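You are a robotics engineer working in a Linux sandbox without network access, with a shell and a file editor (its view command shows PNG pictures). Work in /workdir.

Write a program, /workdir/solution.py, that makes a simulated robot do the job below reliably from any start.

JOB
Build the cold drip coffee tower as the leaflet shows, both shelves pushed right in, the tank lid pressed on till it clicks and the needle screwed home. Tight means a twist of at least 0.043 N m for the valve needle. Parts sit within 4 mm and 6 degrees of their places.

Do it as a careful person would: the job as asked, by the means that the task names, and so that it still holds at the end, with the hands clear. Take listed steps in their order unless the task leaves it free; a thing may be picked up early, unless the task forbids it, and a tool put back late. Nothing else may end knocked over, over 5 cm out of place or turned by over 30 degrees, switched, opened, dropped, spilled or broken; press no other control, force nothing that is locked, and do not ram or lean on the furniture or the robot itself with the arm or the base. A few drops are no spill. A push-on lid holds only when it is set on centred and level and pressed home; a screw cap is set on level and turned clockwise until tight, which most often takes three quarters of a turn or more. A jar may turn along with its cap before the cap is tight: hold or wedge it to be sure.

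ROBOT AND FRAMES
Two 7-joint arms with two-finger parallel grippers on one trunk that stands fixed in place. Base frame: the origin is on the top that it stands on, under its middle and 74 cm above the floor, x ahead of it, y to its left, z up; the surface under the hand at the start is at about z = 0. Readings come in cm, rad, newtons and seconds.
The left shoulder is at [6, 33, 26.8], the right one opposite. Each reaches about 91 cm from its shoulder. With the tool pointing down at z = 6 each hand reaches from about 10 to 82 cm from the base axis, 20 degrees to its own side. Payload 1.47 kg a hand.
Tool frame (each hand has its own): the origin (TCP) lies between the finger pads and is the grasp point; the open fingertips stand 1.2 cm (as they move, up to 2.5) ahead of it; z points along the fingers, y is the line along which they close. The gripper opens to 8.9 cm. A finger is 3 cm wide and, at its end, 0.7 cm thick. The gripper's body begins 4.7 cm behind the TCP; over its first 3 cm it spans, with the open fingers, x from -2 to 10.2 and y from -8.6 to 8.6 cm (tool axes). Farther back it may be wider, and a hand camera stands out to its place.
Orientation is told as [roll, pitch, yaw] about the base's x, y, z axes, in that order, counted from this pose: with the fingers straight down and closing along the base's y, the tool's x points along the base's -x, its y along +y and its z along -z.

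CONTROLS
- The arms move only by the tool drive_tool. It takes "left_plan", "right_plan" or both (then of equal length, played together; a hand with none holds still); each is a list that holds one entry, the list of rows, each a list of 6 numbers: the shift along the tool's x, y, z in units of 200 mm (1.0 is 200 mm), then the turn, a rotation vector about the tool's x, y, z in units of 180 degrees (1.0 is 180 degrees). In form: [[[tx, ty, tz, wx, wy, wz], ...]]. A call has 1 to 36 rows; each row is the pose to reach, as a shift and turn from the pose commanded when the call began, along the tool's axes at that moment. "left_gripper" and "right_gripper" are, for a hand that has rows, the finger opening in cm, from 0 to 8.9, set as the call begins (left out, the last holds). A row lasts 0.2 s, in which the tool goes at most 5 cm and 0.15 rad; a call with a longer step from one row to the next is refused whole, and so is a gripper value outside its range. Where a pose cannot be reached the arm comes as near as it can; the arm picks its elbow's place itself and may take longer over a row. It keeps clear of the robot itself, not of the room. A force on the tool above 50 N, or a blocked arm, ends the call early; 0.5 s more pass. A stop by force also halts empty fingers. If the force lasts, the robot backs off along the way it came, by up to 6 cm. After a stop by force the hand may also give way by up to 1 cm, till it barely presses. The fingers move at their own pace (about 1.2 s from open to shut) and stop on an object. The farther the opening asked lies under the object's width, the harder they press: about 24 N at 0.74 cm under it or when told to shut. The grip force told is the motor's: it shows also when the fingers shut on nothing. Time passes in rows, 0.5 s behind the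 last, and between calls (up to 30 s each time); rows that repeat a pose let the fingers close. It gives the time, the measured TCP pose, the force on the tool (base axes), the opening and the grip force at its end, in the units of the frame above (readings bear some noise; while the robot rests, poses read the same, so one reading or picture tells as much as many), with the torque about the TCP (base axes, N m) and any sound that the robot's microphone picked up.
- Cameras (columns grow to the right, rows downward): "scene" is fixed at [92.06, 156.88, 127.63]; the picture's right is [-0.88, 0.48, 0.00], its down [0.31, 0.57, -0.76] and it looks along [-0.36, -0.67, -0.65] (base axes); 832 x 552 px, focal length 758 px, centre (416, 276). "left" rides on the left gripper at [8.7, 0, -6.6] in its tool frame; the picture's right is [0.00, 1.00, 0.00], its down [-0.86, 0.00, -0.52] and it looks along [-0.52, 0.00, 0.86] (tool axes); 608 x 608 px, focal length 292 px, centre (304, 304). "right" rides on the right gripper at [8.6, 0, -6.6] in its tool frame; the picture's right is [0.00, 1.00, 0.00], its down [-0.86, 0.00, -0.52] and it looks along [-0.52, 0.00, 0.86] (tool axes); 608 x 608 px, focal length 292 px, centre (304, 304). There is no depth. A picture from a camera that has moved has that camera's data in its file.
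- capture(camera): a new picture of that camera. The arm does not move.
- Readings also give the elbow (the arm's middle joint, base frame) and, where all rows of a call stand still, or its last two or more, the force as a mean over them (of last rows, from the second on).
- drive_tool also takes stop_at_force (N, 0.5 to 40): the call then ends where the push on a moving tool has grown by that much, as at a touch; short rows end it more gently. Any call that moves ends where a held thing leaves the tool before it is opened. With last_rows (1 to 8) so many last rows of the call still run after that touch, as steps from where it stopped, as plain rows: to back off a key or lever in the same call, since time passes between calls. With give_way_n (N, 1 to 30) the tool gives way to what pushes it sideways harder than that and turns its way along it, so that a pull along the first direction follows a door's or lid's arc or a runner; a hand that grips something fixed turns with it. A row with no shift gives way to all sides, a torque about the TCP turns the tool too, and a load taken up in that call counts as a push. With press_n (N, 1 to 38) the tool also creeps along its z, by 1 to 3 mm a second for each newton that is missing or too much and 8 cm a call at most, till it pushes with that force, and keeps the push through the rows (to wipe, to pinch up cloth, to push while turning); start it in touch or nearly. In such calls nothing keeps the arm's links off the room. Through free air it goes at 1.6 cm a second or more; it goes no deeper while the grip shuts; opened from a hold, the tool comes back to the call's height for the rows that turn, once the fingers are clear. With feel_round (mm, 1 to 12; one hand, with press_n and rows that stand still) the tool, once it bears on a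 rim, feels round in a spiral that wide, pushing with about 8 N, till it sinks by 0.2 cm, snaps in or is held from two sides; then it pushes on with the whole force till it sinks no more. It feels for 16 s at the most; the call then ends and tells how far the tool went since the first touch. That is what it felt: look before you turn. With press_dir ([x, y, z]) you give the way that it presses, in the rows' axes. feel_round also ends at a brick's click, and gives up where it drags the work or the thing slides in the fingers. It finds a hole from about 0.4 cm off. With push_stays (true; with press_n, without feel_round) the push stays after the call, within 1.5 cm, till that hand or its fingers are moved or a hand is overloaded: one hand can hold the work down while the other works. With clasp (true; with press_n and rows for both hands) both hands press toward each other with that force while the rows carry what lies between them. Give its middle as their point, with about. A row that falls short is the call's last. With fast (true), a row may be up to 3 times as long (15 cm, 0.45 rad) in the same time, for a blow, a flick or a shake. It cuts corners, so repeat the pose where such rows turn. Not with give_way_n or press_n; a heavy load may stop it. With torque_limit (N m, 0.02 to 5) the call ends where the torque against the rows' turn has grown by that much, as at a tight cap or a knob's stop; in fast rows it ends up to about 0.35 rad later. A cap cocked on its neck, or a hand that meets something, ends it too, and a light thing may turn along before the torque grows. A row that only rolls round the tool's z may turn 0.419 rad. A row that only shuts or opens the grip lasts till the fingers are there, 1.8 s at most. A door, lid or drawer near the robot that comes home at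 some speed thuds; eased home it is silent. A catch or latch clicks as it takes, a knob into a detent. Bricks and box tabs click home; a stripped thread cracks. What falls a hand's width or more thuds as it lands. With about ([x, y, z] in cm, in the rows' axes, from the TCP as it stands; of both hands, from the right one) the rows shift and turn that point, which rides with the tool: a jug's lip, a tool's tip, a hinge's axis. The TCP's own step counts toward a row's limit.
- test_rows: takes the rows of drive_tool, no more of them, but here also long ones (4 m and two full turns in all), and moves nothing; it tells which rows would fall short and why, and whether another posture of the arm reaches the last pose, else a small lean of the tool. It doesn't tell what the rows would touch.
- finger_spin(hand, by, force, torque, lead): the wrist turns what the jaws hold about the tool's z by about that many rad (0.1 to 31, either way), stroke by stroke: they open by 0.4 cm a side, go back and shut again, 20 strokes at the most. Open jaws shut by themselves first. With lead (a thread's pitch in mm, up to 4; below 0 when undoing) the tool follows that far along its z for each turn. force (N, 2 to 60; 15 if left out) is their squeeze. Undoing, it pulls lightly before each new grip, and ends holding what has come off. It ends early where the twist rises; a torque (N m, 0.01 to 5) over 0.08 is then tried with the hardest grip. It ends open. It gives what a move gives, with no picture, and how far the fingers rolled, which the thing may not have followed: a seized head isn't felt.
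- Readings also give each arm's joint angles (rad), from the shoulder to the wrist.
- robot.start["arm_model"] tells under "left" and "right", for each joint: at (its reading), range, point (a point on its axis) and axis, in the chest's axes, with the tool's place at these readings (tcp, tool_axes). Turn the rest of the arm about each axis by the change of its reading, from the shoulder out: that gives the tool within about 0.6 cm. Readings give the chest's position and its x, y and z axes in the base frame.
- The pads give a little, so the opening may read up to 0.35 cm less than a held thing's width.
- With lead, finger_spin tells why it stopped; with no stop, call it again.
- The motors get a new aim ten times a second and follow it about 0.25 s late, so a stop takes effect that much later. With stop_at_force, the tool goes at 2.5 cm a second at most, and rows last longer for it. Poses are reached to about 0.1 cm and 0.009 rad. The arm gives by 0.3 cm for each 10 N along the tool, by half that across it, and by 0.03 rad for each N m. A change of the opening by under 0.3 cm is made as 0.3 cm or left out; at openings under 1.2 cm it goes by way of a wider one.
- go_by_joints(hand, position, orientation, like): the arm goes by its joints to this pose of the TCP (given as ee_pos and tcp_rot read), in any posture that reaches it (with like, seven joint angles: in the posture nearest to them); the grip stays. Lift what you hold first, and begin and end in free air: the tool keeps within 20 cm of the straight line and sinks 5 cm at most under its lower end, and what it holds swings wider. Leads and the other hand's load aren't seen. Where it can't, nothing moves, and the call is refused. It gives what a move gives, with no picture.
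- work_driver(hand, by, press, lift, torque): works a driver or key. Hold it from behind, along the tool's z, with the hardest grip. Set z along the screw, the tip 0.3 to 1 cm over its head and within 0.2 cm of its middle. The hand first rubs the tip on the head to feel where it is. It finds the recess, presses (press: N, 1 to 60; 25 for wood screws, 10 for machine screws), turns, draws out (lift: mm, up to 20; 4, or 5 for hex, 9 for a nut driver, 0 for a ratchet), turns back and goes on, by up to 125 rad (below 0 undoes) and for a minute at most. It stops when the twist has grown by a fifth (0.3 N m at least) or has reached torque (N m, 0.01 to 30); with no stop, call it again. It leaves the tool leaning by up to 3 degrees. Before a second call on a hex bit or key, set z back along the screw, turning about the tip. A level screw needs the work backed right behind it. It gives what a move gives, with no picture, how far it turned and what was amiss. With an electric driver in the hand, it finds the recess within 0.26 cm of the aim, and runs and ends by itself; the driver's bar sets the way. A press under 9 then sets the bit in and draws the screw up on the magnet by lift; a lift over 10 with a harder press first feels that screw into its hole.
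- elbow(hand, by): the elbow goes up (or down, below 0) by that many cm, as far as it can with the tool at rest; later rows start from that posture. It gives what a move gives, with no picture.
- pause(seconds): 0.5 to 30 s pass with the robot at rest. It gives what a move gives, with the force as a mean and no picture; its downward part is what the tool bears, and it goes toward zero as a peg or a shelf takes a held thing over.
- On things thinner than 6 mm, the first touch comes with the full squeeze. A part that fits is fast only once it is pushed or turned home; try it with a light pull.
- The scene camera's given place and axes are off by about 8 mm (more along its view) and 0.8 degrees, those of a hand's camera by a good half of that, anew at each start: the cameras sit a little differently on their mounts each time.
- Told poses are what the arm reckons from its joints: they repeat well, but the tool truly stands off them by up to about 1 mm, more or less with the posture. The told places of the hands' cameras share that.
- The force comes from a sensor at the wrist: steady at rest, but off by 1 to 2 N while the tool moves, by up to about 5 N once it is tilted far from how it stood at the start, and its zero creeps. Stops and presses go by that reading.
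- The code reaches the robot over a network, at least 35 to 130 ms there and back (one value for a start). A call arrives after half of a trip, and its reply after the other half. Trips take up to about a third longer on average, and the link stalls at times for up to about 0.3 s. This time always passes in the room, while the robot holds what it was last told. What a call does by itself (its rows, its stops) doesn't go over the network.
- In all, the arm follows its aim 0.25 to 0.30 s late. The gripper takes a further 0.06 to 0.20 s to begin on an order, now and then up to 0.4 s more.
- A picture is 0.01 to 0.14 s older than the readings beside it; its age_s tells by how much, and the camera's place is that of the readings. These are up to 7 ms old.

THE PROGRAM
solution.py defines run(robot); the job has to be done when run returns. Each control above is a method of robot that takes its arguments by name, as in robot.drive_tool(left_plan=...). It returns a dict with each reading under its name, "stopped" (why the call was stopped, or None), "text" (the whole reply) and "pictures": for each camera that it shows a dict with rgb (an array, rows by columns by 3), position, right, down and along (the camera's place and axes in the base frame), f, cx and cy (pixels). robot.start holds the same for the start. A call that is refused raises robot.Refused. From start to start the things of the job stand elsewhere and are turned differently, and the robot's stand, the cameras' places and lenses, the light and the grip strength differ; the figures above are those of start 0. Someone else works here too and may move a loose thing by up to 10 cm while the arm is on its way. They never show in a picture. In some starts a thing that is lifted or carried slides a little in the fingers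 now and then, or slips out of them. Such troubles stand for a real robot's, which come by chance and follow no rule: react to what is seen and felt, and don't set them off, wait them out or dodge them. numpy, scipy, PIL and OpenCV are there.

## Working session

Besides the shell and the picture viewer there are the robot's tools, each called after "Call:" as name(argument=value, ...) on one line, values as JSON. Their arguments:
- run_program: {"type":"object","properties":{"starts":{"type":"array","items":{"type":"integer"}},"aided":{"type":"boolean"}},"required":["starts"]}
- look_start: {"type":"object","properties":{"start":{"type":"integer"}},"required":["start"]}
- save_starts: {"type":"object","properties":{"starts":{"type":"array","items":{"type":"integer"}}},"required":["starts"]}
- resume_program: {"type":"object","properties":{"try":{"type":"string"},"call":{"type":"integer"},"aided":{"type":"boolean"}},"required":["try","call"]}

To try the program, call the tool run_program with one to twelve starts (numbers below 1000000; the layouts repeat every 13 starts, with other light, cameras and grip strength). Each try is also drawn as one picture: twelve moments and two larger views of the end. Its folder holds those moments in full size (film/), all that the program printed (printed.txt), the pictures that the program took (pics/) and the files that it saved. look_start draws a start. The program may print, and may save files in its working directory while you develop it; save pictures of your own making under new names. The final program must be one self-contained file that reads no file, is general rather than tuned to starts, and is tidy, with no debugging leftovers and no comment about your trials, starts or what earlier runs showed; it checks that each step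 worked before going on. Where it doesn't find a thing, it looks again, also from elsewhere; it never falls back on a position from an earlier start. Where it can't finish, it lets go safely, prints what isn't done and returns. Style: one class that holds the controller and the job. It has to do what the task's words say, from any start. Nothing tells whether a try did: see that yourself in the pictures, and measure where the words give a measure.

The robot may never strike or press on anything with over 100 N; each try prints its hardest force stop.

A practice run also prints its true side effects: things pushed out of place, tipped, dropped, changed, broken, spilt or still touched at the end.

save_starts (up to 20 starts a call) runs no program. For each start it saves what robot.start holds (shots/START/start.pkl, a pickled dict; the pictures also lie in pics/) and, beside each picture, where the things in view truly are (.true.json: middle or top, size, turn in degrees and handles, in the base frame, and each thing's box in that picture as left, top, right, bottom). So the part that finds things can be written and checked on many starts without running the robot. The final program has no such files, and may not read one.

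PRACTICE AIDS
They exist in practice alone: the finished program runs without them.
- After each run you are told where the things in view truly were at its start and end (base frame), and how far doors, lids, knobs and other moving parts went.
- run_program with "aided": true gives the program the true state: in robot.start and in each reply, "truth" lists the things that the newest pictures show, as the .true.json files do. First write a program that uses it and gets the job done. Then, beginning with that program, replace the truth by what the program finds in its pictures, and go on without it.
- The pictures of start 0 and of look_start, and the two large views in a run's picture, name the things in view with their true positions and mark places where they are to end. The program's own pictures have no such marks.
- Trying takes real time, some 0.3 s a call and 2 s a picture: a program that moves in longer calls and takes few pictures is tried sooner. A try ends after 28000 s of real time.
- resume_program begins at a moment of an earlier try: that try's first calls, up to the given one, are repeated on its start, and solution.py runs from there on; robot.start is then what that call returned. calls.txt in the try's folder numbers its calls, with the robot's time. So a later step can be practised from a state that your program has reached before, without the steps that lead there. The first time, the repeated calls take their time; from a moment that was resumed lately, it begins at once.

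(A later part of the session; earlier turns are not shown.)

```bash
cd /workdir; sed -n 1,400p dev/job.py
```

```text
from contextlib import suppress

from see import *

# Width between the pads, and the height of the fingertips over the part's foot.
GRIPS = {"carafe": (5.76, 4.4), "ring": (5.76, 0.88), "collar": (5.18, 1.2), "glass": (4.96, 4.5),
         "basket": (5.34, 2.2), "plate": (1.3, 1.05), "nozzle": (5.18, 1.25), "tank": (5.76, 4.2),
         "lid": (5.78, 0.78), "base": (3.4, 1.2), "upright": (1.2, 20.7), "shelf": (2.78, 0.28), "needle": (2.36, 0)}
COLLAR_SQUEEZE = 3.6
UPRIGHTS = {"first upright": 5.2, "second upright": -5.2}
SHELVES = {"lower shelf": 10.67, "upper shelf": 22.2}
# What each round part sits on, and how deep it goes in there.
SEATS = {"carafe": ("base", 1.78), "ring": ("carafe", 0.8), "collar": ("lower shelf", 0.8), "glass": ("collar", 1.6),
         "basket": ("glass", 3.0), "plate": ("basket", 0.6), "nozzle": ("upper shelf", 1.15), "tank": ("nozzle", 1.1),
         "lid": ("tank", 0.7), "needle": ("lid", 6.4)}
ORDER = ["carafe", "ring", *UPRIGHTS, "lower shelf", "collar", "glass", "basket", "plate", "upper shelf", "nozzle",
         "tank", "lid", "needle"]
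# The ring is sought last, since the basket's rim looks much like it.
LOOSE = [*SHELVES, *sorted(SEATS, key="ring".__eq__)]
# The needle is tight at 0.043 N m; the strokes go on till the wrist reads well over that.
LEAST_TWIST, AMPLE_TWIST = 0.048, 0.055


def aimed(point, yaw, lean, seen):
    """The tool pose whose camera has a point at the place `seen` in its own frame."""
    pose = tool_pose((0, 0, 0), yaw, lean)
    return shifted(pose, np.asarray(point) - apply(pose @ CAMERA, seen))


def grasps_of(kind):
    """Tool poses in a part's own frame, each with its cost."""
    width, tips = GRIPS[kind]
    back = frame((0, 0, -tip_length(COLLAR_SQUEEZE if kind == "collar" else width)))
    if kind == "upright":
        return [(tool_pose(UP * tips, yaw) @ back, 0) for yaw in (np.pi / 2, -np.pi / 2)]
    if kind == "shelf":
        return [(tool_pose((0, y, tips + up), side * np.pi / 2, -side * lean) @ back, cost - side) for side in (1, -1)
                for lean, y, up, cost in ((0.1, -5.2, 0, 1), (0.3, -5.2, 0.27, 8), (-0.4, -4.7, 0.42, 16), (-0.75, -4.7, 0.85, 20))]
    if kind == "needle":
        return [(tool_pose(UP * 7.75, np.pi, -angle) @ back @ frame((0.5, 0, deep)), cost)
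                for angle, deep, cost in ((0.55, 0.48, 1), (0.8, 0.6, 0), (1.05, 0.76, 1), (1.3, 0.95, 2), (1.55, 0.8, 4))]
    if kind == "base":
        return [(tool_pose((0, y, tips + 1.2 * abs(lean)), yaw, lean) @ back, 10 * abs(lean))
                for lean in (0, 0.3, -0.3) for y in (4.3, -4.3) for yaw in (0, np.pi)]
    grasps = []
    for lean in (0, 0.2, 0.4, -0.25, -0.5):
        # A leaning finger's low corner has to clear a ledge under the grip.
        aside = 1.05 if kind == "collar" and lean >= 0 else 0.7 * np.sign(lean) * (kind in ("plate", "nozzle"))
        rise = 0.8 * abs(lean) * (kind in ("plate", "nozzle"))
        grasps += [(tool_pose(UP * (tips + rise), yaw, lean) @ back @ frame((aside, 0, 0)), 25 * abs(lean)) for yaw in TURNS]
    return grasps


def has_fallen(name, pose):
    return kind_of(name) in FALLS and pose[2, 2] < 0.9


def girth(kind):
    return 2 * SHAPES[kind][1][0][5]


def righted(kind, hold):
    """The most nearly upright pose on the table to which the hand can turn a fallen part, if any."""
    balls, square = hand_balls(girth(kind)), standing((0, 0, 0), np.arctan2(hold[1, 0], hold[1, 1]))
    for fall in (0, 85, -85) if height_of(kind) > 3 else (40, -40, 55, -55, 70, -70):
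        rest = resting(kind, fall) @ square
        if min(apply(rest @ np.linalg.inv(hold), balls[:, :3])[:, 2] - balls[:, 3]) > 0.15:
            return rest
    return None


def righting_grasps(kind, pose):
    """Grasps of a fallen part across its waist, leaning toward its top so that it can be turned up."""
    waist, grasps = apply(pose, waist_of(kind)), []
    corner, tip = waist - UP * min(waist[2] - 0.25, 1.3), tip_length(COLLAR_SQUEEZE if kind == "collar" else girth(kind))
    for bearing in TURNS if pose[2, 2] < -0.99 else [np.arctan2(pose[1, 2], pose[0, 2])]:
        for lean in (1.1, 0.95, 0.8, -0.45, -0.6):
            tool = tool_pose(corner, bearing + np.pi * (lean < 0), lean) @ frame((1.5 * np.sign(lean), 0, -tip))
            rest = righted(kind, np.linalg.inv(tool) @ pose)
            if rest is not None:
                grasps.append((np.linalg.inv(pose) @ tool, 12 * np.arccos(rest[2, 2]) + abs(lean - 0.95)))
    return grasps


def balls_round(name):
    """Spheres that cover a thing, in its own frame."""
    balls = []
    for x, y, low, high, half_x, half_y, _ in SHAPES[kind_of(name)][1]:
        radius = min(half_x, half_y, max((high - low) / 2, 1.0))
        along = [np.linspace(-half + radius, half - radius, int(np.ceil(half / radius))) if half > radius else [0]
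                 for half in (half_x, half_y, (high - low) / 2)]
        balls += [(x + i, y + j, (low + high) / 2 + k, 1.1 * radius) for i in along[0] for j in along[1] for k in along[2]]
    return np.array(balls)


class Job(See):
    def __init__(self, robot):
        super().__init__(robot)
        self.built = ["base"]
        self.ways_out = []
        self.table = None
        self.width, self.fallen = 0.0, False
        self.mark_room()

    def note(self, *a):
        pass

    # ---- finding things ----

    def reach_to(self, points, hand=None):
        """How far points lie from the axis of an arm."""
        return np.linalg.norm(np.asarray(points)[..., :2] - self.chains[hand or self.hand]["points"][0, :2], axis=-1)

    def view_point(self, point, distance, lowest, yaws=TURNS, costs=np.zeros(12)):
        """Looks at a point from about that distance, with the TCP no lower than `lowest`."""
        options = [(aimed(point, yaw, lean, distance * unit((0, -0.25, 1))), cost + 2 * abs(lean - 0.3))
                   for yaw, cost in zip(yaws, costs) for lean in (-0.3, 0, 0.2, 0.4, 0.6, 0.8, 1.0)]
        poses = np.array([shifted(pose, UP * max(0, lowest - pose[2, 3])) for pose, _ in options])
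        targets = point + UP + 2.5 * np.array([heading(angle) for angle in TURNS[::2]])
        rays = np.linspace(targets, (poses @ CAMERA)[:, None, :3, 3], 30)[4:]
        screened = (distance_to(self.obstacles(["leaflet"]), rays) < 0).any(axis=0).mean(axis=1)
        costs = np.array([cost for _, cost in options]) + 8 * screened + 0.5 * np.maximum(0, 20 - self.reach_to(poses[:, :3, 3]))
        try:
            self.go(poses[:, None], FULL_OPEN, costs=costs, least=2.5)
        except RuntimeError:
            return []
        return [self.look()]

    def other_yaws(self):
        """Yaws that show a thing from another side than the hand sees it now."""
        return yaw_of(self.aim) + np.pi + TURNS[3:10]

    def find(self, name, views, near=None, least=0.3):
        merit, pose = self.search(views, name, near)
        self.note("search", name, merit, pose)
        if merit > least:
            self.things[name] = pose
            self.astray.pop(name, None)
        return merit > least

    def recognise(self, views, name, near=None):
        """The merit and the pose of the likeliest way in which a thing stands or lies on the table."""
        finds = [(self.search(views, name, near, fall), fall) for fall in (0, *FALLS.get(kind_of(name), ()))]
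        self.note("recognise", name, *[f"{fall}:{merit:.2f}" for (merit, _), fall in finds])
        return max(((merit * (0.87 if fall == 180 else 1), pose) for (merit, pose), fall in finds), key=lambda find: find[0])

    def free_slots(self, name):
        """The poses in which an upright can stand in the parts block."""
        slots = [self.things["block"] @ standing((x, 0, 0.6), yaw) for yaw in (0, np.pi) for x in RACK_SLOTS]
        return [slot for slot in slots if all(apart(slot, self.things[other]) > 2 for other in UPRIGHTS if other != name)]

    def in_berth(self, views, name):
        """Tells whether a missing part is in its place on the tower or in the parts block, and notes where."""
        berths = self.free_slots(name)[:2] if name in UPRIGHTS else []
        if name in ORDER and ORDER.index(name) == len(self.built) - 1:
            berths.append(self.place_of(name))
        for berth in berths:
            inside, colours, _ = probes(kind_of(name))
            points = apply(berth @ np.linalg.inv(resting(kind_of(name))), inside)
            pose, _, found = self.fit(views, name, berth, [0.3, 0.3, 0.4, 0, 0, 0])
            self.note("berth", name, found, [np.mean(self.sample(view, "labels", points) == colours) for view in views])
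            if found > 0.55 and (name in CLEAR or any(np.mean(self.sample(view, "labels", points) == colours) > 0.5 for view in views)):
                self.things[name] = pose
                return True
        return False

    def hunt(self, name, last):
        """Looks for a thing round the place where it last was, then all over the table."""
        self.things.pop(name, None)
        self.astray[name], close, best = last, 26 + height_of(name), (0.0, None)
        middle = self.things["base"][:3, 3] if "base" in self.things else last
        around = [middle + radius * heading(angle) for radius in (22, 48) for angle in TURNS[1::2]]
        spots = [(last, close + 10), (last, 50)] + [(spot, 50) for spot in sorted(around, key=lambda spot: np.linalg.norm(spot - last))]
        for count, (spot, distance) in enumerate(spots):
            views = self.view_point(spot, distance, 0.7 * distance, self.other_yaws() if count == 1 else TURNS)
            if self.in_berth(views, name):
                break
            merit, pose = self.recognise(views, name)
            if merit > 0.2:
                views += self.view_point(pose[:3, 3], close, 0.7 * close, self.other_yaws())
                best = max(best, self.recognise(views, name, pose[:3, 3]), key=lambda find: find[0])
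            if best[0] > max(0.28, 0.45 - 0.05 * count):
                self.things[name] = best[1]
                break
        else:
            raise RuntimeError(f"the {name} is nowhere to be seen")
        self.note("hunted", name, self.things[name])
        del self.astray[name]

    def calibrate(self, views):
        """Measures the base together with the camera's place on the hand."""
        for reach in (1.5, 0.5):
            self.things["base"], self.mounts[self.hand], found = self.fit(
                views, "base", self.things["base"], ON_TABLE, reach, mount_slack=np.repeat([0.5, 0.01], 3))
        self.note("calibrated", found, self.things["base"], self.mounts[self.hand][:3, 3])
        return found > 0.6

    def swap_hands(self):
        self.hand = HANDS[self.hand == "left"]

    def park(self):
        """Takes the arm up and out of the other arm's way."""
        shoulder = self.chains[self.hand]["points"][0]
        options = [(tool_pose(shoulder * [1, 1, 0] + 41 * UP + radius * heading(bearing), bearing + turn),
                    0.2 * (35 - radius) + 4 * abs(bearing - 0.8 * np.sign(shoulder[1])))
                   for bearing in np.arange(-0.8, 0.9, 0.2) for radius in (27, 35) for turn in (2, 3, 4)]
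        self.go([[pose] for pose, _ in options], FULL_OPEN, costs=np.array([cost for _, cost in options]), least=4)

    def survey(self):
        """Finds all things; the arm nearer to the base is to build."""
        views, scene = [], self.look("scene")
        self.find("leaflet", [scene], least=0.2)
        self.mark_room()
        for self.hand in HANDS:
            self.line(shifted(self.aim, UP * (42 - self.aim[2, 3])))
        for self.hand, side in zip(HANDS, (1, -1)):
            self.go([[aimed((36, side * 30, 0), side * np.pi / 2, 0.54, (0, 0, 54))]], FULL_OPEN)
            views.append(self.look())
        for name in ("rack", "base"):
            self.find(name, views)
        if "base" not in self.things:
            self.hunt("base", np.array([40.0, 0, 0]))
        self.mark_room()
        base = self.things["base"][:3, 3]
        self.hand = HANDS[int(base[1] > 0)]
        self.park()
        self.swap_hands()
        views = [view for view in views if view["hand"] == self.hand]
        for angle in TURNS[::2]:
            views += self.view_point(base + 30 * heading(angle), 50, 36)
        self.calibrate(views)
        if "leaflet" in self.things or self.find("leaflet", [scene, *views], least=0.2):
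            views += self.view_point(self.things["leaflet"][:3, 3], 50, 36)
            self.find("leaflet", [scene, *views], self.things["leaflet"][:3, 3])
            self.mark_room()
        for name in [name for name in ["rack", *LOOSE] if not self.find(name, views)]:
            self.hunt(name, base)
        self.mark_room()
        feet = [pose[:3, 3] for pose in self.things.values()] + [chain["points"][0] for chain in self.chains.values()]
        self.table = ConvexHull(np.array(feet)[:, :2]).equations
        self.things["block"] = self.things.pop("rack")
        for name, x in zip(UPRIGHTS, RACK_SLOTS):
            self.things[name] = self.things["block"] @ frame((x, 0, 0.6))
        return views

    def measure_base(self, views=()):
        """Measures the base from close by on all sides, and settles which side is its front."""
        for _ in range(3):
            close, aside = [], np.array([0, -0.3, 0.3, -0.6, 0.6])
            for yaw in TURNS[::3]:
                close += self.view_point(self.things["base"][:3, 3] + 2.6 * UP, 22, 11, yaw + aside, 3 * np.abs(aside))
            if self.find("base", close, self.things["base"][:3, 3]) and self.calibrate([*views, *close]):
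                return self.choose_front()
            views = ()
            self.hunt("base", self.things["base"][:3, 3])
        raise RuntimeError("the base could not be measured")

    def refit(self, view, name, slack, reach=0.3, least=0.35):
        """Measures a thing anew near its known place; tells whether it is there."""
        before = self.things[name]
        pose, _, found = self.fit([view], name, before, slack, reach)
        self.note("refit", name, found, pose[:3, 3] - before[:3, 3], pose)
        if found > least:
            self.things[name] = pose
        return found > least

    # ---- handling ----

    def settle(self, goal):
        """Drives to a pose; gives the correction for what the arm still stood off it."""
        self.line(goal, hold=2)
        error = goal @ np.linalg.inv(self.measured())
        self.line(error @ goal, hold=2)
        return error

    def back_out(self):
        while self.ways_out:
            with suppress(OutOfReach):
                self.line(self.ways_out.pop(), step=2)

    def let_go(self, opening):
        self.things[self.held] = self.measured() @ self.hold
        self.held, self.load = None, np.zeros((0, 4))
        self.grip(opening)

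    def locate(self, name, least=0.42):
        """Measures a part that is to be picked; looks for it anew if it has left its place."""
        view, last, fallen = self.look(), self.things[name][:3, 3], has_fallen(name, self.things[name])
        turned, raised = fallen or name not in SEATS or name == "needle", last[2] > 0.7 and not fallen
        if self.refit(view, name, [1, 1, 0.5 * raised, 0, 0, 0.1 * turned], 0.5, 0.25 if fallen else least):
            return True
        self.back_out()
        if name in UPRIGHTS:
            self.follow_block()
        self.hunt(name, last * [1, 1, 0])
        return False

    def follow_block(self):
        """Finds the parts block anew, and with it the uprights that stand in it."""
        before = self.things["block"]
        racked = {name: self.things.pop(name) for name in UPRIGHTS
                  if name in self.things and apart(self.things[name], before) < 6}
        try:
            self.things["rack"] = before
            self.hunt("block", before[:3, 3])
        finally:
            del self.things["rack"]
            self.things.setdefault("block", before)
            self.things.update({name: self.things["block"] @ np.linalg.inv(before) @ pose for name, pose in racked.items()})

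    def grasp(self, name, onward=()):
        """Shuts the fingers on a part, in a posture from which it can be moved by those offsets; gives the grasp."""
        kind, squeeze = kind_of(name), COLLAR_SQUEEZE if name == "collar" else 0
        for _ in range(5):
            if name in self.astray:
                self.hunt(name, self.astray[name])
            self.fallen = has_fallen(name, self.things[name])
            self.width = girth(kind) if self.fallen else GRIPS[kind][0]
            grasps, costs = zip(*(righting_grasps(kind, self.things[name]) if self.fallen else grasps_of(kind)))
            opening, lift = min(self.width + 2.2, FULL_OPEN), UP * (6 if name in UPRIGHTS and not self.fallen else 9)
            self.grip(opening)
            routes = [[shifted(self.things[name] @ grasp, offset) for offset in (lift, lift / 2, 0 * lift, *onward)]
                      for grasp in grasps]
            on_tower = name in SEATS and apart(self.things[name], self.things["base"]) < 3
            near, least = ([name, *self.neighbours(name)], -0.5) if on_tower else ([name], 0.3)
            grasp = grasps[self.go(routes, opening, near, np.array(costs), least)]
            if not self.locate(name):
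                continue
            self.ways_out = [shifted(self.things[name] @ grasp, lift)]
            self.line(shifted(self.things[name] @ grasp, UP * 4))
            blocked = self.line(self.things[name] @ grasp, step=0.5, hold=2, stop_at_force=6)
            if name not in UPRIGHTS and not self.fallen and not self.locate(name, 0.27):
                continue
            miss = (self.measured() - self.things[name] @ grasp)[:3, 3]
            if np.abs(miss[:2]).max() > 0.15 and not blocked:
                self.line(self.things[name] @ grasp, step=0.5, hold=2)
            if abs(miss[2]) < 0.25 and abs(self.grip(squeeze) - (squeeze or self.width)) < 0.45:
                self.note("grip", name, self.reading("opening"), self.reading("gripper_force"), miss)
                return grasp
            self.note("missed", name, miss, self.reading("opening"))
            self.grip(opening)
            self.back_out()
            if name != "base":
                self.astray[name] = self.things[name][:3, 3] * [1, 1, 0]
        raise RuntimeError("it could not be gripped")

    def pick(self, name):
        grasp, balls = self.grasp(name), balls_round(name)
        hold = np.linalg.inv(self.measured()) @ self.things.pop(name)
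        self.held, self.hold = name, shifted(hold, (0, -(hold @ grasp)[1, 3], 0))
        self.load = np.c_[apply(self.hold, balls[:, :3]), balls[:, 3]]
        self.line(shifted(self.aim, UP * 2.5), step=0.4)
        self.back_out()

    def check_hold(self, view):
        """Measures how the held thing sits in the fingers, where it may have slid."""
        tool, opening = view["tool"], float(self.reading("opening"))
        if opening < (COLLAR_SQUEEZE if self.held == "collar" else self.width) - 0.7:
            self.lose()
        squash = np.diag([1, opening / GRIPS["collar"][0] if self.held == "collar" else 1, 1, 1])
        expected, hanging = tool @ squash @ self.hold, self.held in UPRIGHTS

        def change_within(slack, reach):
            pose, _, found = self.fit([view], self.held, expected, slack, reach, tool)
            change = np.linalg.inv(tool) @ pose @ np.linalg.inv(expected) @ tool
            self.note("hold", self.held, found, change[:3, 3], np.degrees(Rotation.from_matrix(change[:3, :3]).as_rotvec()))
            return change, found

        firm, firm_found = change_within([0.3, 0.05, 0.005, 0.01, 0.1 if hanging else 0.002, 0.01], 0.3)
        slid, slid_found = change_within([0.5, 0.05, 0.005 if hanging else 0.5, 0.01, 0.1, 0.01], 0.7)
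        plain = abs(slid[2, 3]) > 0.2 or abs(slid[0, 2]) > 0.045
        if max(firm_found, slid_found) < 0.35:
            raise RuntimeError("it does not sit in the fingers as it should")
        self.hold = (slid if slid_found > firm_found + (0.04 if plain else 0.22) else firm) @ self.hold

    def lower(self, place, depth, stride=0.11):
        """Lowers the held thing into a place, feeling round for the way in."""
        goal = place @ np.linalg.inv(self.hold)
        self.line(shifted(goal, UP * (self.aim[2, 3] - goal[2, 3])))
        self.ways_out.append(self.aim)
        self.line(shifted(goal, UP * (depth + 2)))
        if self.line(shifted(goal, UP * (depth + 0.35)), step=0.4, stop_at_force=4):
            raise RuntimeError("something is in its way")
        goal = self.settle(shifted(goal, UP * (depth + 0.35))) @ goal
        for x, y in ((0, 0), (1, 0), (-1, 0), (0, 1), (0, -1), (2, 0), (-2, 0)):
            aside = stride * apply(standing((0, 0, 0), yaw_of(goal)), (x, y, 0))
            self.line(shifted(goal, aside + UP * (depth + 0.35)), step=0.5)
            self.line(shifted(goal, aside - 0.4 * UP), step=0.1, stop_at_force=3)
            high = (self.measured() @ self.hold)[2, 3] - place[2, 3]
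            self.note("lowered", (x, y), high, self.reading("ft_force"))
            if high < (0.8 if self.held in UPRIGHTS else min(0.35, depth / 2)):
                return
            self.line(shifted(goal, aside + UP * (depth + 0.35)), step=0.5)
        raise RuntimeError("it does not go in")

    def table_spots(self, middle, spacing):
        """Points of a grid round `middle` that are surely on the table."""
        spots = middle * [1, 1, 0] + spacing * np.array([(i, j, 0) for i in range(-12, 13) for j in range(-12, 13)])
        return spots[(spots[:, :2] @ self.table[:, :2].T + self.table[:, 2]).max(axis=1) < 1]
```

```bash
cd /workdir; sed -n 400,775p dev/job.py
```

```text
    def set_down(self, builder, site=None):
        """Puts the held part on a free spot that the building arm reaches well, away from the tower's site."""
        site = self.things["base"][:3, 3] if site is None else site
        name, spots = self.held, self.table_spots(site, 3.5)
        if name in UPRIGHTS:
            return self.plant(name, "block")
        faults = [np.abs(self.reach_to(spots, builder) - 42) - 10, self.reach_to(spots) - 62,
                  32 - self.reach_to(spots, HANDS[builder == "left"]), 24 - np.linalg.norm(spots, axis=1),
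                  22 - np.linalg.norm(spots - site, axis=1), 2 * (9 - distance_to(self.obstacles(), spots + UP))]
        costs = 0.1 * (np.maximum(faults, 0) ** 2).sum(axis=0)
        best = np.argsort(costs)[:12]
        rest = righted(name, self.hold) if self.fallen else None
        rest = resting(kind_of(name)) if rest is None else rest
        places = [standing(spots[i], yaw) @ rest for i in best for yaw in TURNS[::2]]
        routes = [[shifted(place @ np.linalg.inv(self.hold), UP * z) for z in (9, 4, 0)] for place in places]
        index = self.go(routes, FULL_OPEN, costs=np.repeat(costs[best], 6), least=1.5)
        self.ways_out = [self.aim]
        self.line(routes[index][1])
        self.line(shifted(routes[index][2], -0.4 * UP), step=0.25, stop_at_force=3)
        self.let_go(self.width + 2)
        self.things[name] = places[index]
        self.back_out()
        if has_fallen(name, rest):
            self.astray[name] = places[index][:3, 3] * [1, 1, 0]

    def fetch(self, name):
        """The other arm brings over a part that the building arm cannot take."""
        builder = self.hand
        self.park()
        self.swap_hands()
        try:
            self.pick(name)
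            self.set_down(builder)
        finally:
            self.back_out()
            self.park()
            self.hand = builder

    # ---- the base ----

    def make_room(self):
        """Slides the base outward if it stands too near the arm to build on; tells whether it did."""
        base = self.things["base"]
        if self.reach_to(base[:3, 3]) > 27:
            return False
        balls, options = balls_round("base"), []
        for spot in self.table_spots(base[:3, 3], 1.5):
            swept = apply(base, balls[:, :3]) + np.linspace(0.3, 1, 6)[:, None, None] * (spot - base[:3, 3])
            blocking, cost = [], 0.2 * np.linalg.norm(spot - base[:3, 3]) + 0.5 * max(0, 33 - self.reach_to(spot))
            for name, pose in self.things.items():
                shape = self.solids_of(name, pose)
                near = distance_to(shape, spot + 2 * UP) < (0 if name in ORDER[:2] else 11)
                if name != "base" and (near or distance_to(shape, swept).min() < 2.8):
                    blocking.append(name)
            if self.reach_to(spot) > 27.5 and set(blocking) <= set(LOOSE):
                options.append((cost + 3 * len(blocking), blocking, spot))
        if not options:
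            return False
        _, blocking, spot = min(options, key=lambda option: option[0])
        self.note("site", spot, blocking)
        for name in blocking:
            self.pick(name)
            self.set_down(self.hand, spot)
        self.drag_base(spot)
        return True

    def drag_base(self, spot):
        """Takes the base by the wall of its hollow and slides it to a spot, bearing part of its weight."""
        way = spot - self.things["base"][:3, 3]
        self.grasp("base", [way / 3, 2 * way / 3, way, way + 9 * UP])
        start, rise, free = self.aim, 0.3, self.reading("ft_force")
        if np.linalg.norm(self.things["base"][:3, 3] + way - spot) < 1:
            self.line(shifted(start, rise * UP))
            for share in np.linspace(0, 1, int(np.linalg.norm(way) / 2) + 2)[1:]:
                blocked = self.line(shifted(start, share * way + rise * UP), step=0.3, stop_at_force=20)
                drag = self.reading("ft_force") - free
                self.note("drag", share, rise, drag, blocked)
                if blocked or np.linalg.norm(drag) > 20:
                    break
                rise = np.clip(rise + 0.02 * (drag[2] + 5), 0.2, 0.8)
        self.things["base"] = shifted(self.things["base"], (self.measured() - start)[:3, 3] * [1, 1, 0])
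        self.grip(GRIPS["base"][0] + 1.5)
        self.ways_out = [shifted(self.aim, 9 * UP)]
        self.back_out()
        self.locate("base")

    def shelf_route(self, base, name, hold):
        goal = base @ frame(UP * SHELVES[name]) @ np.linalg.inv(hold)
        return [shifted(goal, -out * base[:3, 1]) for out in (9, 4.5, 0)]

    def choose_front(self):
        """The base is the same from both sides: the front is where the shelves go in with most room."""
        sides = [self.things["base"] @ standing((0, 0, 0), yaw) for yaw in (0, np.pi)]
        hold = np.linalg.inv(grasps_of("shelf")[0][0])
        for base in sorted(sides, key=lambda side: abs(self.reach_to(apply(side, (0, -10, 0))) - 45)):
            try:
                for name in SHELVES:
                    self.choose([self.shelf_route(base, name, hold)], GRIPS["shelf"][0], UPRIGHTS)
            except RuntimeError:
                continue
            self.things["base"] = base
            return
        raise RuntimeError("the shelves cannot be pushed in from either side")

    # ---- building ----

    def line_up(self, places, depth, top, back, near):
        """Goes to where the held thing and its support are seen together; gives the best of some places."""
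        routes = []
        for place in places:
            goal = place @ np.linalg.inv(self.hold)
            above = shifted(goal, UP * (top + 3 - place[2, 3]))
            routes.append([shifted(above, -back * heading(yaw_of(goal))), above, shifted(goal, UP * depth), goal])
        place = places[self.go(routes, float(self.reading("opening")), near, least=-0.5)]
        self.ways_out = [self.aim]
        view = self.look()
        self.check_hold(view)
        return place, view

    def check_support(self, view, name, slack):
        """Measures the part that the hand is lined up with, from elsewhere if need be."""
        if self.refit(view, name, slack):
            return
        lined_up, opening, self.ways_out = self.aim, float(self.reading("opening")), []
        if self.seen_in_place(name, slack):
            self.go([[lined_up]], opening, [name], least=-0.5)
            self.ways_out = [self.aim]
            return
        if self.built == ["base"]:
            self.measure_base()
        raise RuntimeError(f"the {name} is not where it was")

    def neighbours(self, name):
        """The parts of the tower that the hand has to come close to with this one."""
        return [part for part in self.built if part not in UPRIGHTS or name == "collar"]

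    def place_of(self, name):
        """Where a part belongs, going by the part that bears it."""
        if name in SEATS:
            support, depth = SEATS[name]
            return frame(self.things[support][:3, 3] + UP * (height_of(support) - depth))
        return self.things["base"] @ frame((UPRIGHTS[name], 0, 0.9) if name in UPRIGHTS else UP * SHELVES[name])

    def is_placed(self, name):
        return name in self.things and np.abs(self.things[name] - self.place_of(name))[:3, 3].max() < 0.35

    def stack(self, name):
        """Sets a round part into the one below it; the needle is let go a little short of its thread."""
        (support, depth), short = SEATS[name], 1.1 * (name == "needle")
        between = name in ("collar", "glass", "basket", "plate", "nozzle")
        yaws = yaw_of(self.things["base"]) - yaw_of(np.linalg.inv(self.hold)) + TURNS[::6 if between else 1]
        top = max(self.things[part][2, 3] + height_of(part) for part in self.built)
        place, view = self.line_up([standing(self.place_of(name)[:3, 3] + short * UP, yaw) for yaw in yaws],
                                   depth - short, top, 0 if short else 6, self.neighbours(name))
        self.check_support(view, support, [0.15, 0.15, 0, 0, 0, 0])
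        place[:3, 3] = self.place_of(name)[:3, 3]
        self.lower(shifted(place, short * UP), depth - short, 0.3 if short else 0.11)
        self.let_go(self.width + 1.0)
        self.things[name] = place
        self.back_out()

    def seen_in_place(self, name, slack):
        """Measures a part of the tower from new viewpoints; tells whether it is there."""
        top = self.things[name][:3, 3] + UP * height_of(name)
        return any(self.refit(view, name, slack) for yaws in (TURNS[:6], TURNS[6:])
                   for view in self.view_point(top, 26, top[2] + 4, yaws))

    def check_seat(self, name):
        slack = {"upright": [0.2, 0.2, 0.3, 0, 0, 0.02], "shelf": [0.1, 0.3, 0.05, 0, 0, 0.02]}.get(kind_of(name), [0.3, 0.3, 0.3, 0, 0, 0])
        if not self.refit(self.look(), name, slack) and not self.seen_in_place(name, slack):
            self.astray[name] = self.things.pop(name)[:3, 3] * [1, 1, 0]
            raise RuntimeError("it is not to be seen in its place")
        if not self.is_placed(name):
            raise RuntimeError("it does not sit right")

    def plant(self, name, support="base"):
        """Stands an upright in its slot of the base, or back in the parts block."""
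        places = [self.place_of(name)] if support == "base" else self.free_slots(name)
        place, view = self.line_up(places, 1.7, height_of(support), 0, [support, "carafe", "ring"])
        slot = np.linalg.inv(self.things[support]) @ place
        self.check_support(view, support, [0.05, 0.05, 0, 0, 0, 0.002])
        self.lower(self.things[support] @ slot, 1.7)
        self.let_go(self.width + 1.8)
        self.things[name], self.ways_out = self.things[support] @ slot, []
        self.line(self.aim @ frame(-7 * UP))

    def slide(self, name):
        """Pushes a shelf into the slots of the uprights, a little higher or lower where it sticks."""
        base = self.things["base"]
        inward = base[:3, 1]
        route = self.shelf_route(base, name, self.hold)
        if route[0][:3, 2] @ inward < 0:
            raise OutOfReach("it needs another grip")
        self.go([route], GRIPS["shelf"][0], self.built)
        self.check_hold(self.look())
        out, _, goal = self.shelf_route(base, name, self.hold)
        self.line(shifted(goal, -6.8 * inward))
        self.ways_out = [out]
        if self.line(shifted(goal, -4.3 * inward), step=0.3, stop_at_force=4):
            raise RuntimeError("it does not go between the uprights")
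        error = self.settle(shifted(goal, -4.3 * inward))
        for rise in (0, 0.08, -0.08, 0.16, -0.16):
            goal = error @ self.shelf_route(base, name, self.hold)[-1]
            self.line(shifted(self.aim, UP * (goal[2, 3] + rise - self.aim[2, 3])))
            self.line(shifted(goal, rise * UP + 0.25 * inward), step=0.12, stop_at_force=4)
            self.check_hold(self.look())
            self.note("slid", rise, (np.linalg.inv(base) @ self.measured() @ self.hold)[:3, 3], self.reading("ft_force") @ base[:3, :3])
            if (np.linalg.inv(base) @ self.measured() @ self.hold)[1, 3] > -0.1:
                break
            self.line(shifted(self.aim, -0.8 * inward), step=0.2)
        else:
            raise RuntimeError("it sticks in the slots")
        self.let_go(4.5)
        self.things[name], self.ways_out = base @ frame(UP * (SHELVES[name] - 0.03)), []
        self.line(shifted(self.aim, 1.5 * UP - 5 * inward))

    def clicked(self):
        return "snap" in self.sounds or "click" in self.sounds

    def press_lid(self):
        """Presses the lid on with the shut fingers, harder each time, till it has clicked."""
        if self.clicked():
            return
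        self.grip(0)
        touches = [tool_pose(self.things["lid"][:3, 3] + UP * (1.6 + tip_length(0)), yaw) for yaw in TURNS]
        touch = touches[self.go([[shifted(pose, 3 * UP), pose] for pose in touches], 0, ["lid"])]
        self.ways_out = [self.aim]
        self.line(shifted(touch, 0.7 * UP))
        self.line(shifted(touch, -0.6 * UP), step=0.1, stop_at_force=3)
        for force in (10, 16, 22, 30, 38):
            if not self.clicked():
                self.call("drive_tool", **{f"{self.hand}_plan": [[[0] * 6] * 4]}, press_n=force)
        self.aims[self.hand] = self.measured()
        self.back_out()
        if not self.clicked():
            raise RuntimeError("it did not click")

    def screw_needle(self):
        """Screws the needle home in short strokes, pressing so that the tank holds against the twist."""
        self.grip(4.0)
        level = self.things["lid"][2, 3] + 1.6 + 0.9 + tip_length(GRIPS["needle"][0])
        axis = self.things["needle"][:3, 3] * [1, 1, 0] + UP * level
        routes = [[tool_pose(axis + 3 * UP, yaw)] + [tool_pose(axis, yaw + turn) for turn in (0, 0.7, 0, -0.7)] for yaw in TURNS]
        yaw = TURNS[self.go(routes, 4.0, ["needle", "lid"])]
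        self.ways_out = [self.aim]
        self.check_support(self.look(), "needle", [0.1, 0.1, 0.3, 0, 0, 0])
        axis[:2] = self.things["needle"][:2, 3]
        if self.line(tool_pose(axis, yaw), step=0.3, stop_at_force=4):
            raise RuntimeError("the fingers do not go round its head")
        aside, inward, seated, twists = np.zeros(3), self.things["base"][:3, 1], False, [0.0]
        for _ in range(45):
            self.line(tool_pose(axis, yaw + 0.7))
            if abs(self.grip(0) - GRIPS["needle"][0]) > 0.45:
                self.grip(3.6)
                raise RuntimeError("its head is not between the fingers")
            self.line(tool_pose(axis + aside - UP * (0.8 if seated else 0.35), yaw - 0.7), hold=3)
            push, twist = self.reading("ft_force"), self.reading("torque")[2]
            self.line(tool_pose(axis + aside, yaw - 0.7), opening=3.6, hold=3)
            push, twist = push - self.reading("ft_force"), twist - self.reading("torque")[2]
            self.note("stroke", seated, aside @ self.things["base"][:3, :3], push @ self.things["base"][:3, :3], twist)
            twists += [twist] * seated
            if np.mean(twists[-2:]) > AMPLE_TWIST or len(twists) > 7:
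                break
            seated = bool(twist > 0.028)
            # The hand is kept bearing lightly inward, so that the strokes do not work the shelf out.
            aside = np.clip(aside + 0.04 * (push + 0.4 * inward) * [1, 1, 0], -0.25, 0.25)
        self.back_out()
        home = self.things["needle"][2, 3] = self.things["lid"][2, 3] + 1.6 - 7.0
        self.check_support(self.look(), "needle", [0.1, 0.1, 0.3, 0, 0, 0])
        if self.things["needle"][2, 3] > home + 0.35:
            raise RuntimeError("it is not home")
        if np.convolve(twists, (0.5, 0.5)).max() < LEAST_TWIST:
            raise RuntimeError("it did not come tight")

    def shelf_is_in(self, name):
        """Looks from the front at whether a shelf is right in."""
        base, yaws = self.things["base"], TURNS
        for _ in range(3):
            views = self.view_point(apply(base, (0, -3.5, SHELVES[name])), 27, SHELVES[name] + 3, yaws)
            if views and self.refit(views[0], name, [0.2, 0.4, 0.02, 0, 0, 0.05]):
                place = np.linalg.inv(base) @ self.things[name]
                self.note("shelf", name, place)
                return place[1, 3] - 5.2 * abs(yaw_of(place)) > -0.22
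            yaws = self.other_yaws()
        return False

    def push_shelves(self):
        """Pushes a shelf that has worked loose back in, by the end of its tab."""
        base = self.things["base"]
        inward = base[:3, 1]
        for name, level in SHELVES.items():
            if self.shelf_is_in(name):
                continue
            self.grip(0)
            touches = [base @ tool_pose((0, -6.2, level + 0.5), side * np.pi / 2, -side * lean)
                       @ frame((1.5 * side, 0, -tip_length(0))) for side in (1, -1) for lean in (0.35, 0.6, 0.85)]
            touch = touches[self.go([[shifted(pose, -3 * inward), pose] for pose in touches], 0, [name])]
            self.ways_out = [self.aim]
            self.line(shifted(touch, 0.4 * inward), step=0.12, stop_at_force=3)
            self.back_out()
            if not self.shelf_is_in(name):
                raise RuntimeError(f"the {name} is not right in")

    def assemble(self, name):
        """Takes a part to its place; after a mishap it looks again, takes a new grip or seeks the part."""
        for attempt in range(9):
            try:
                if name in self.astray:
                    self.hunt(name, self.astray[name])
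                if not self.is_placed(name):
                    if not self.held:
                        self.pick(name)
                    if self.fallen and name in SEATS:
                        self.set_down(self.hand)
                        continue
                    (self.stack if name in SEATS else self.plant if name in UPRIGHTS else self.slide)(name)
                self.check_seat(name)
                self.built.append(name)
                return
            except RuntimeError as trouble:
                print(f"{name}: {trouble}")
                hopeless = isinstance(trouble, OutOfReach) and (self.held is None or name not in UPRIGHTS)
            try:
                self.back_out()
                if self.held and (hopeless or attempt % 2):
                    self.set_down(self.hand)
                elif not self.held and hopeless and attempt % 2 and name in self.things:
                    self.fetch(name)
            except RuntimeError as trouble:
                print(f"{name}: {trouble}")
        raise RuntimeError(f"the {name} is not in its place")

    def persist(self, subject, step):
        """Does a step, anew after a mishap."""
        for _ in range(3):
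            try:
                return step()
            except RuntimeError as trouble:
                print(f"{subject}: {trouble}")
            self.back_out()
            if self.held:
                self.set_down(self.hand)
        raise RuntimeError(f"the work on the {subject} failed")

    def build(self):
        views = self.survey()
        for _ in range(3):
            if not self.persist("base", self.make_room):
                break
            views = []
        self.measure_base(views)
        for name in ORDER:
            self.sounds = ""
            self.assemble(name)
            if name == "lid":
                self.persist(name, self.press_lid)
        self.persist("needle", self.screw_needle)
        self.persist("shelves", self.push_shelves)

    def put_away(self):
        """Puts down what the hand still holds and takes it clear."""
        for step in (self.back_out, lambda: self.held and self.set_down(self.hand), self.park):
            try:
                step()
            except (RuntimeError, self.robot.Refused) as trouble:
                print(f"clearing away: {trouble}")

    def work(self):
        try:
            self.build()
            print("The tower is built.")
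        except (RuntimeError, self.robot.Refused) as trouble:
            missing = [name for name in ORDER if name not in self.built]
            print(f"Not finished: {trouble}. Parts not in place: {', '.join(missing) or 'none'}.")
        self.put_away()
```

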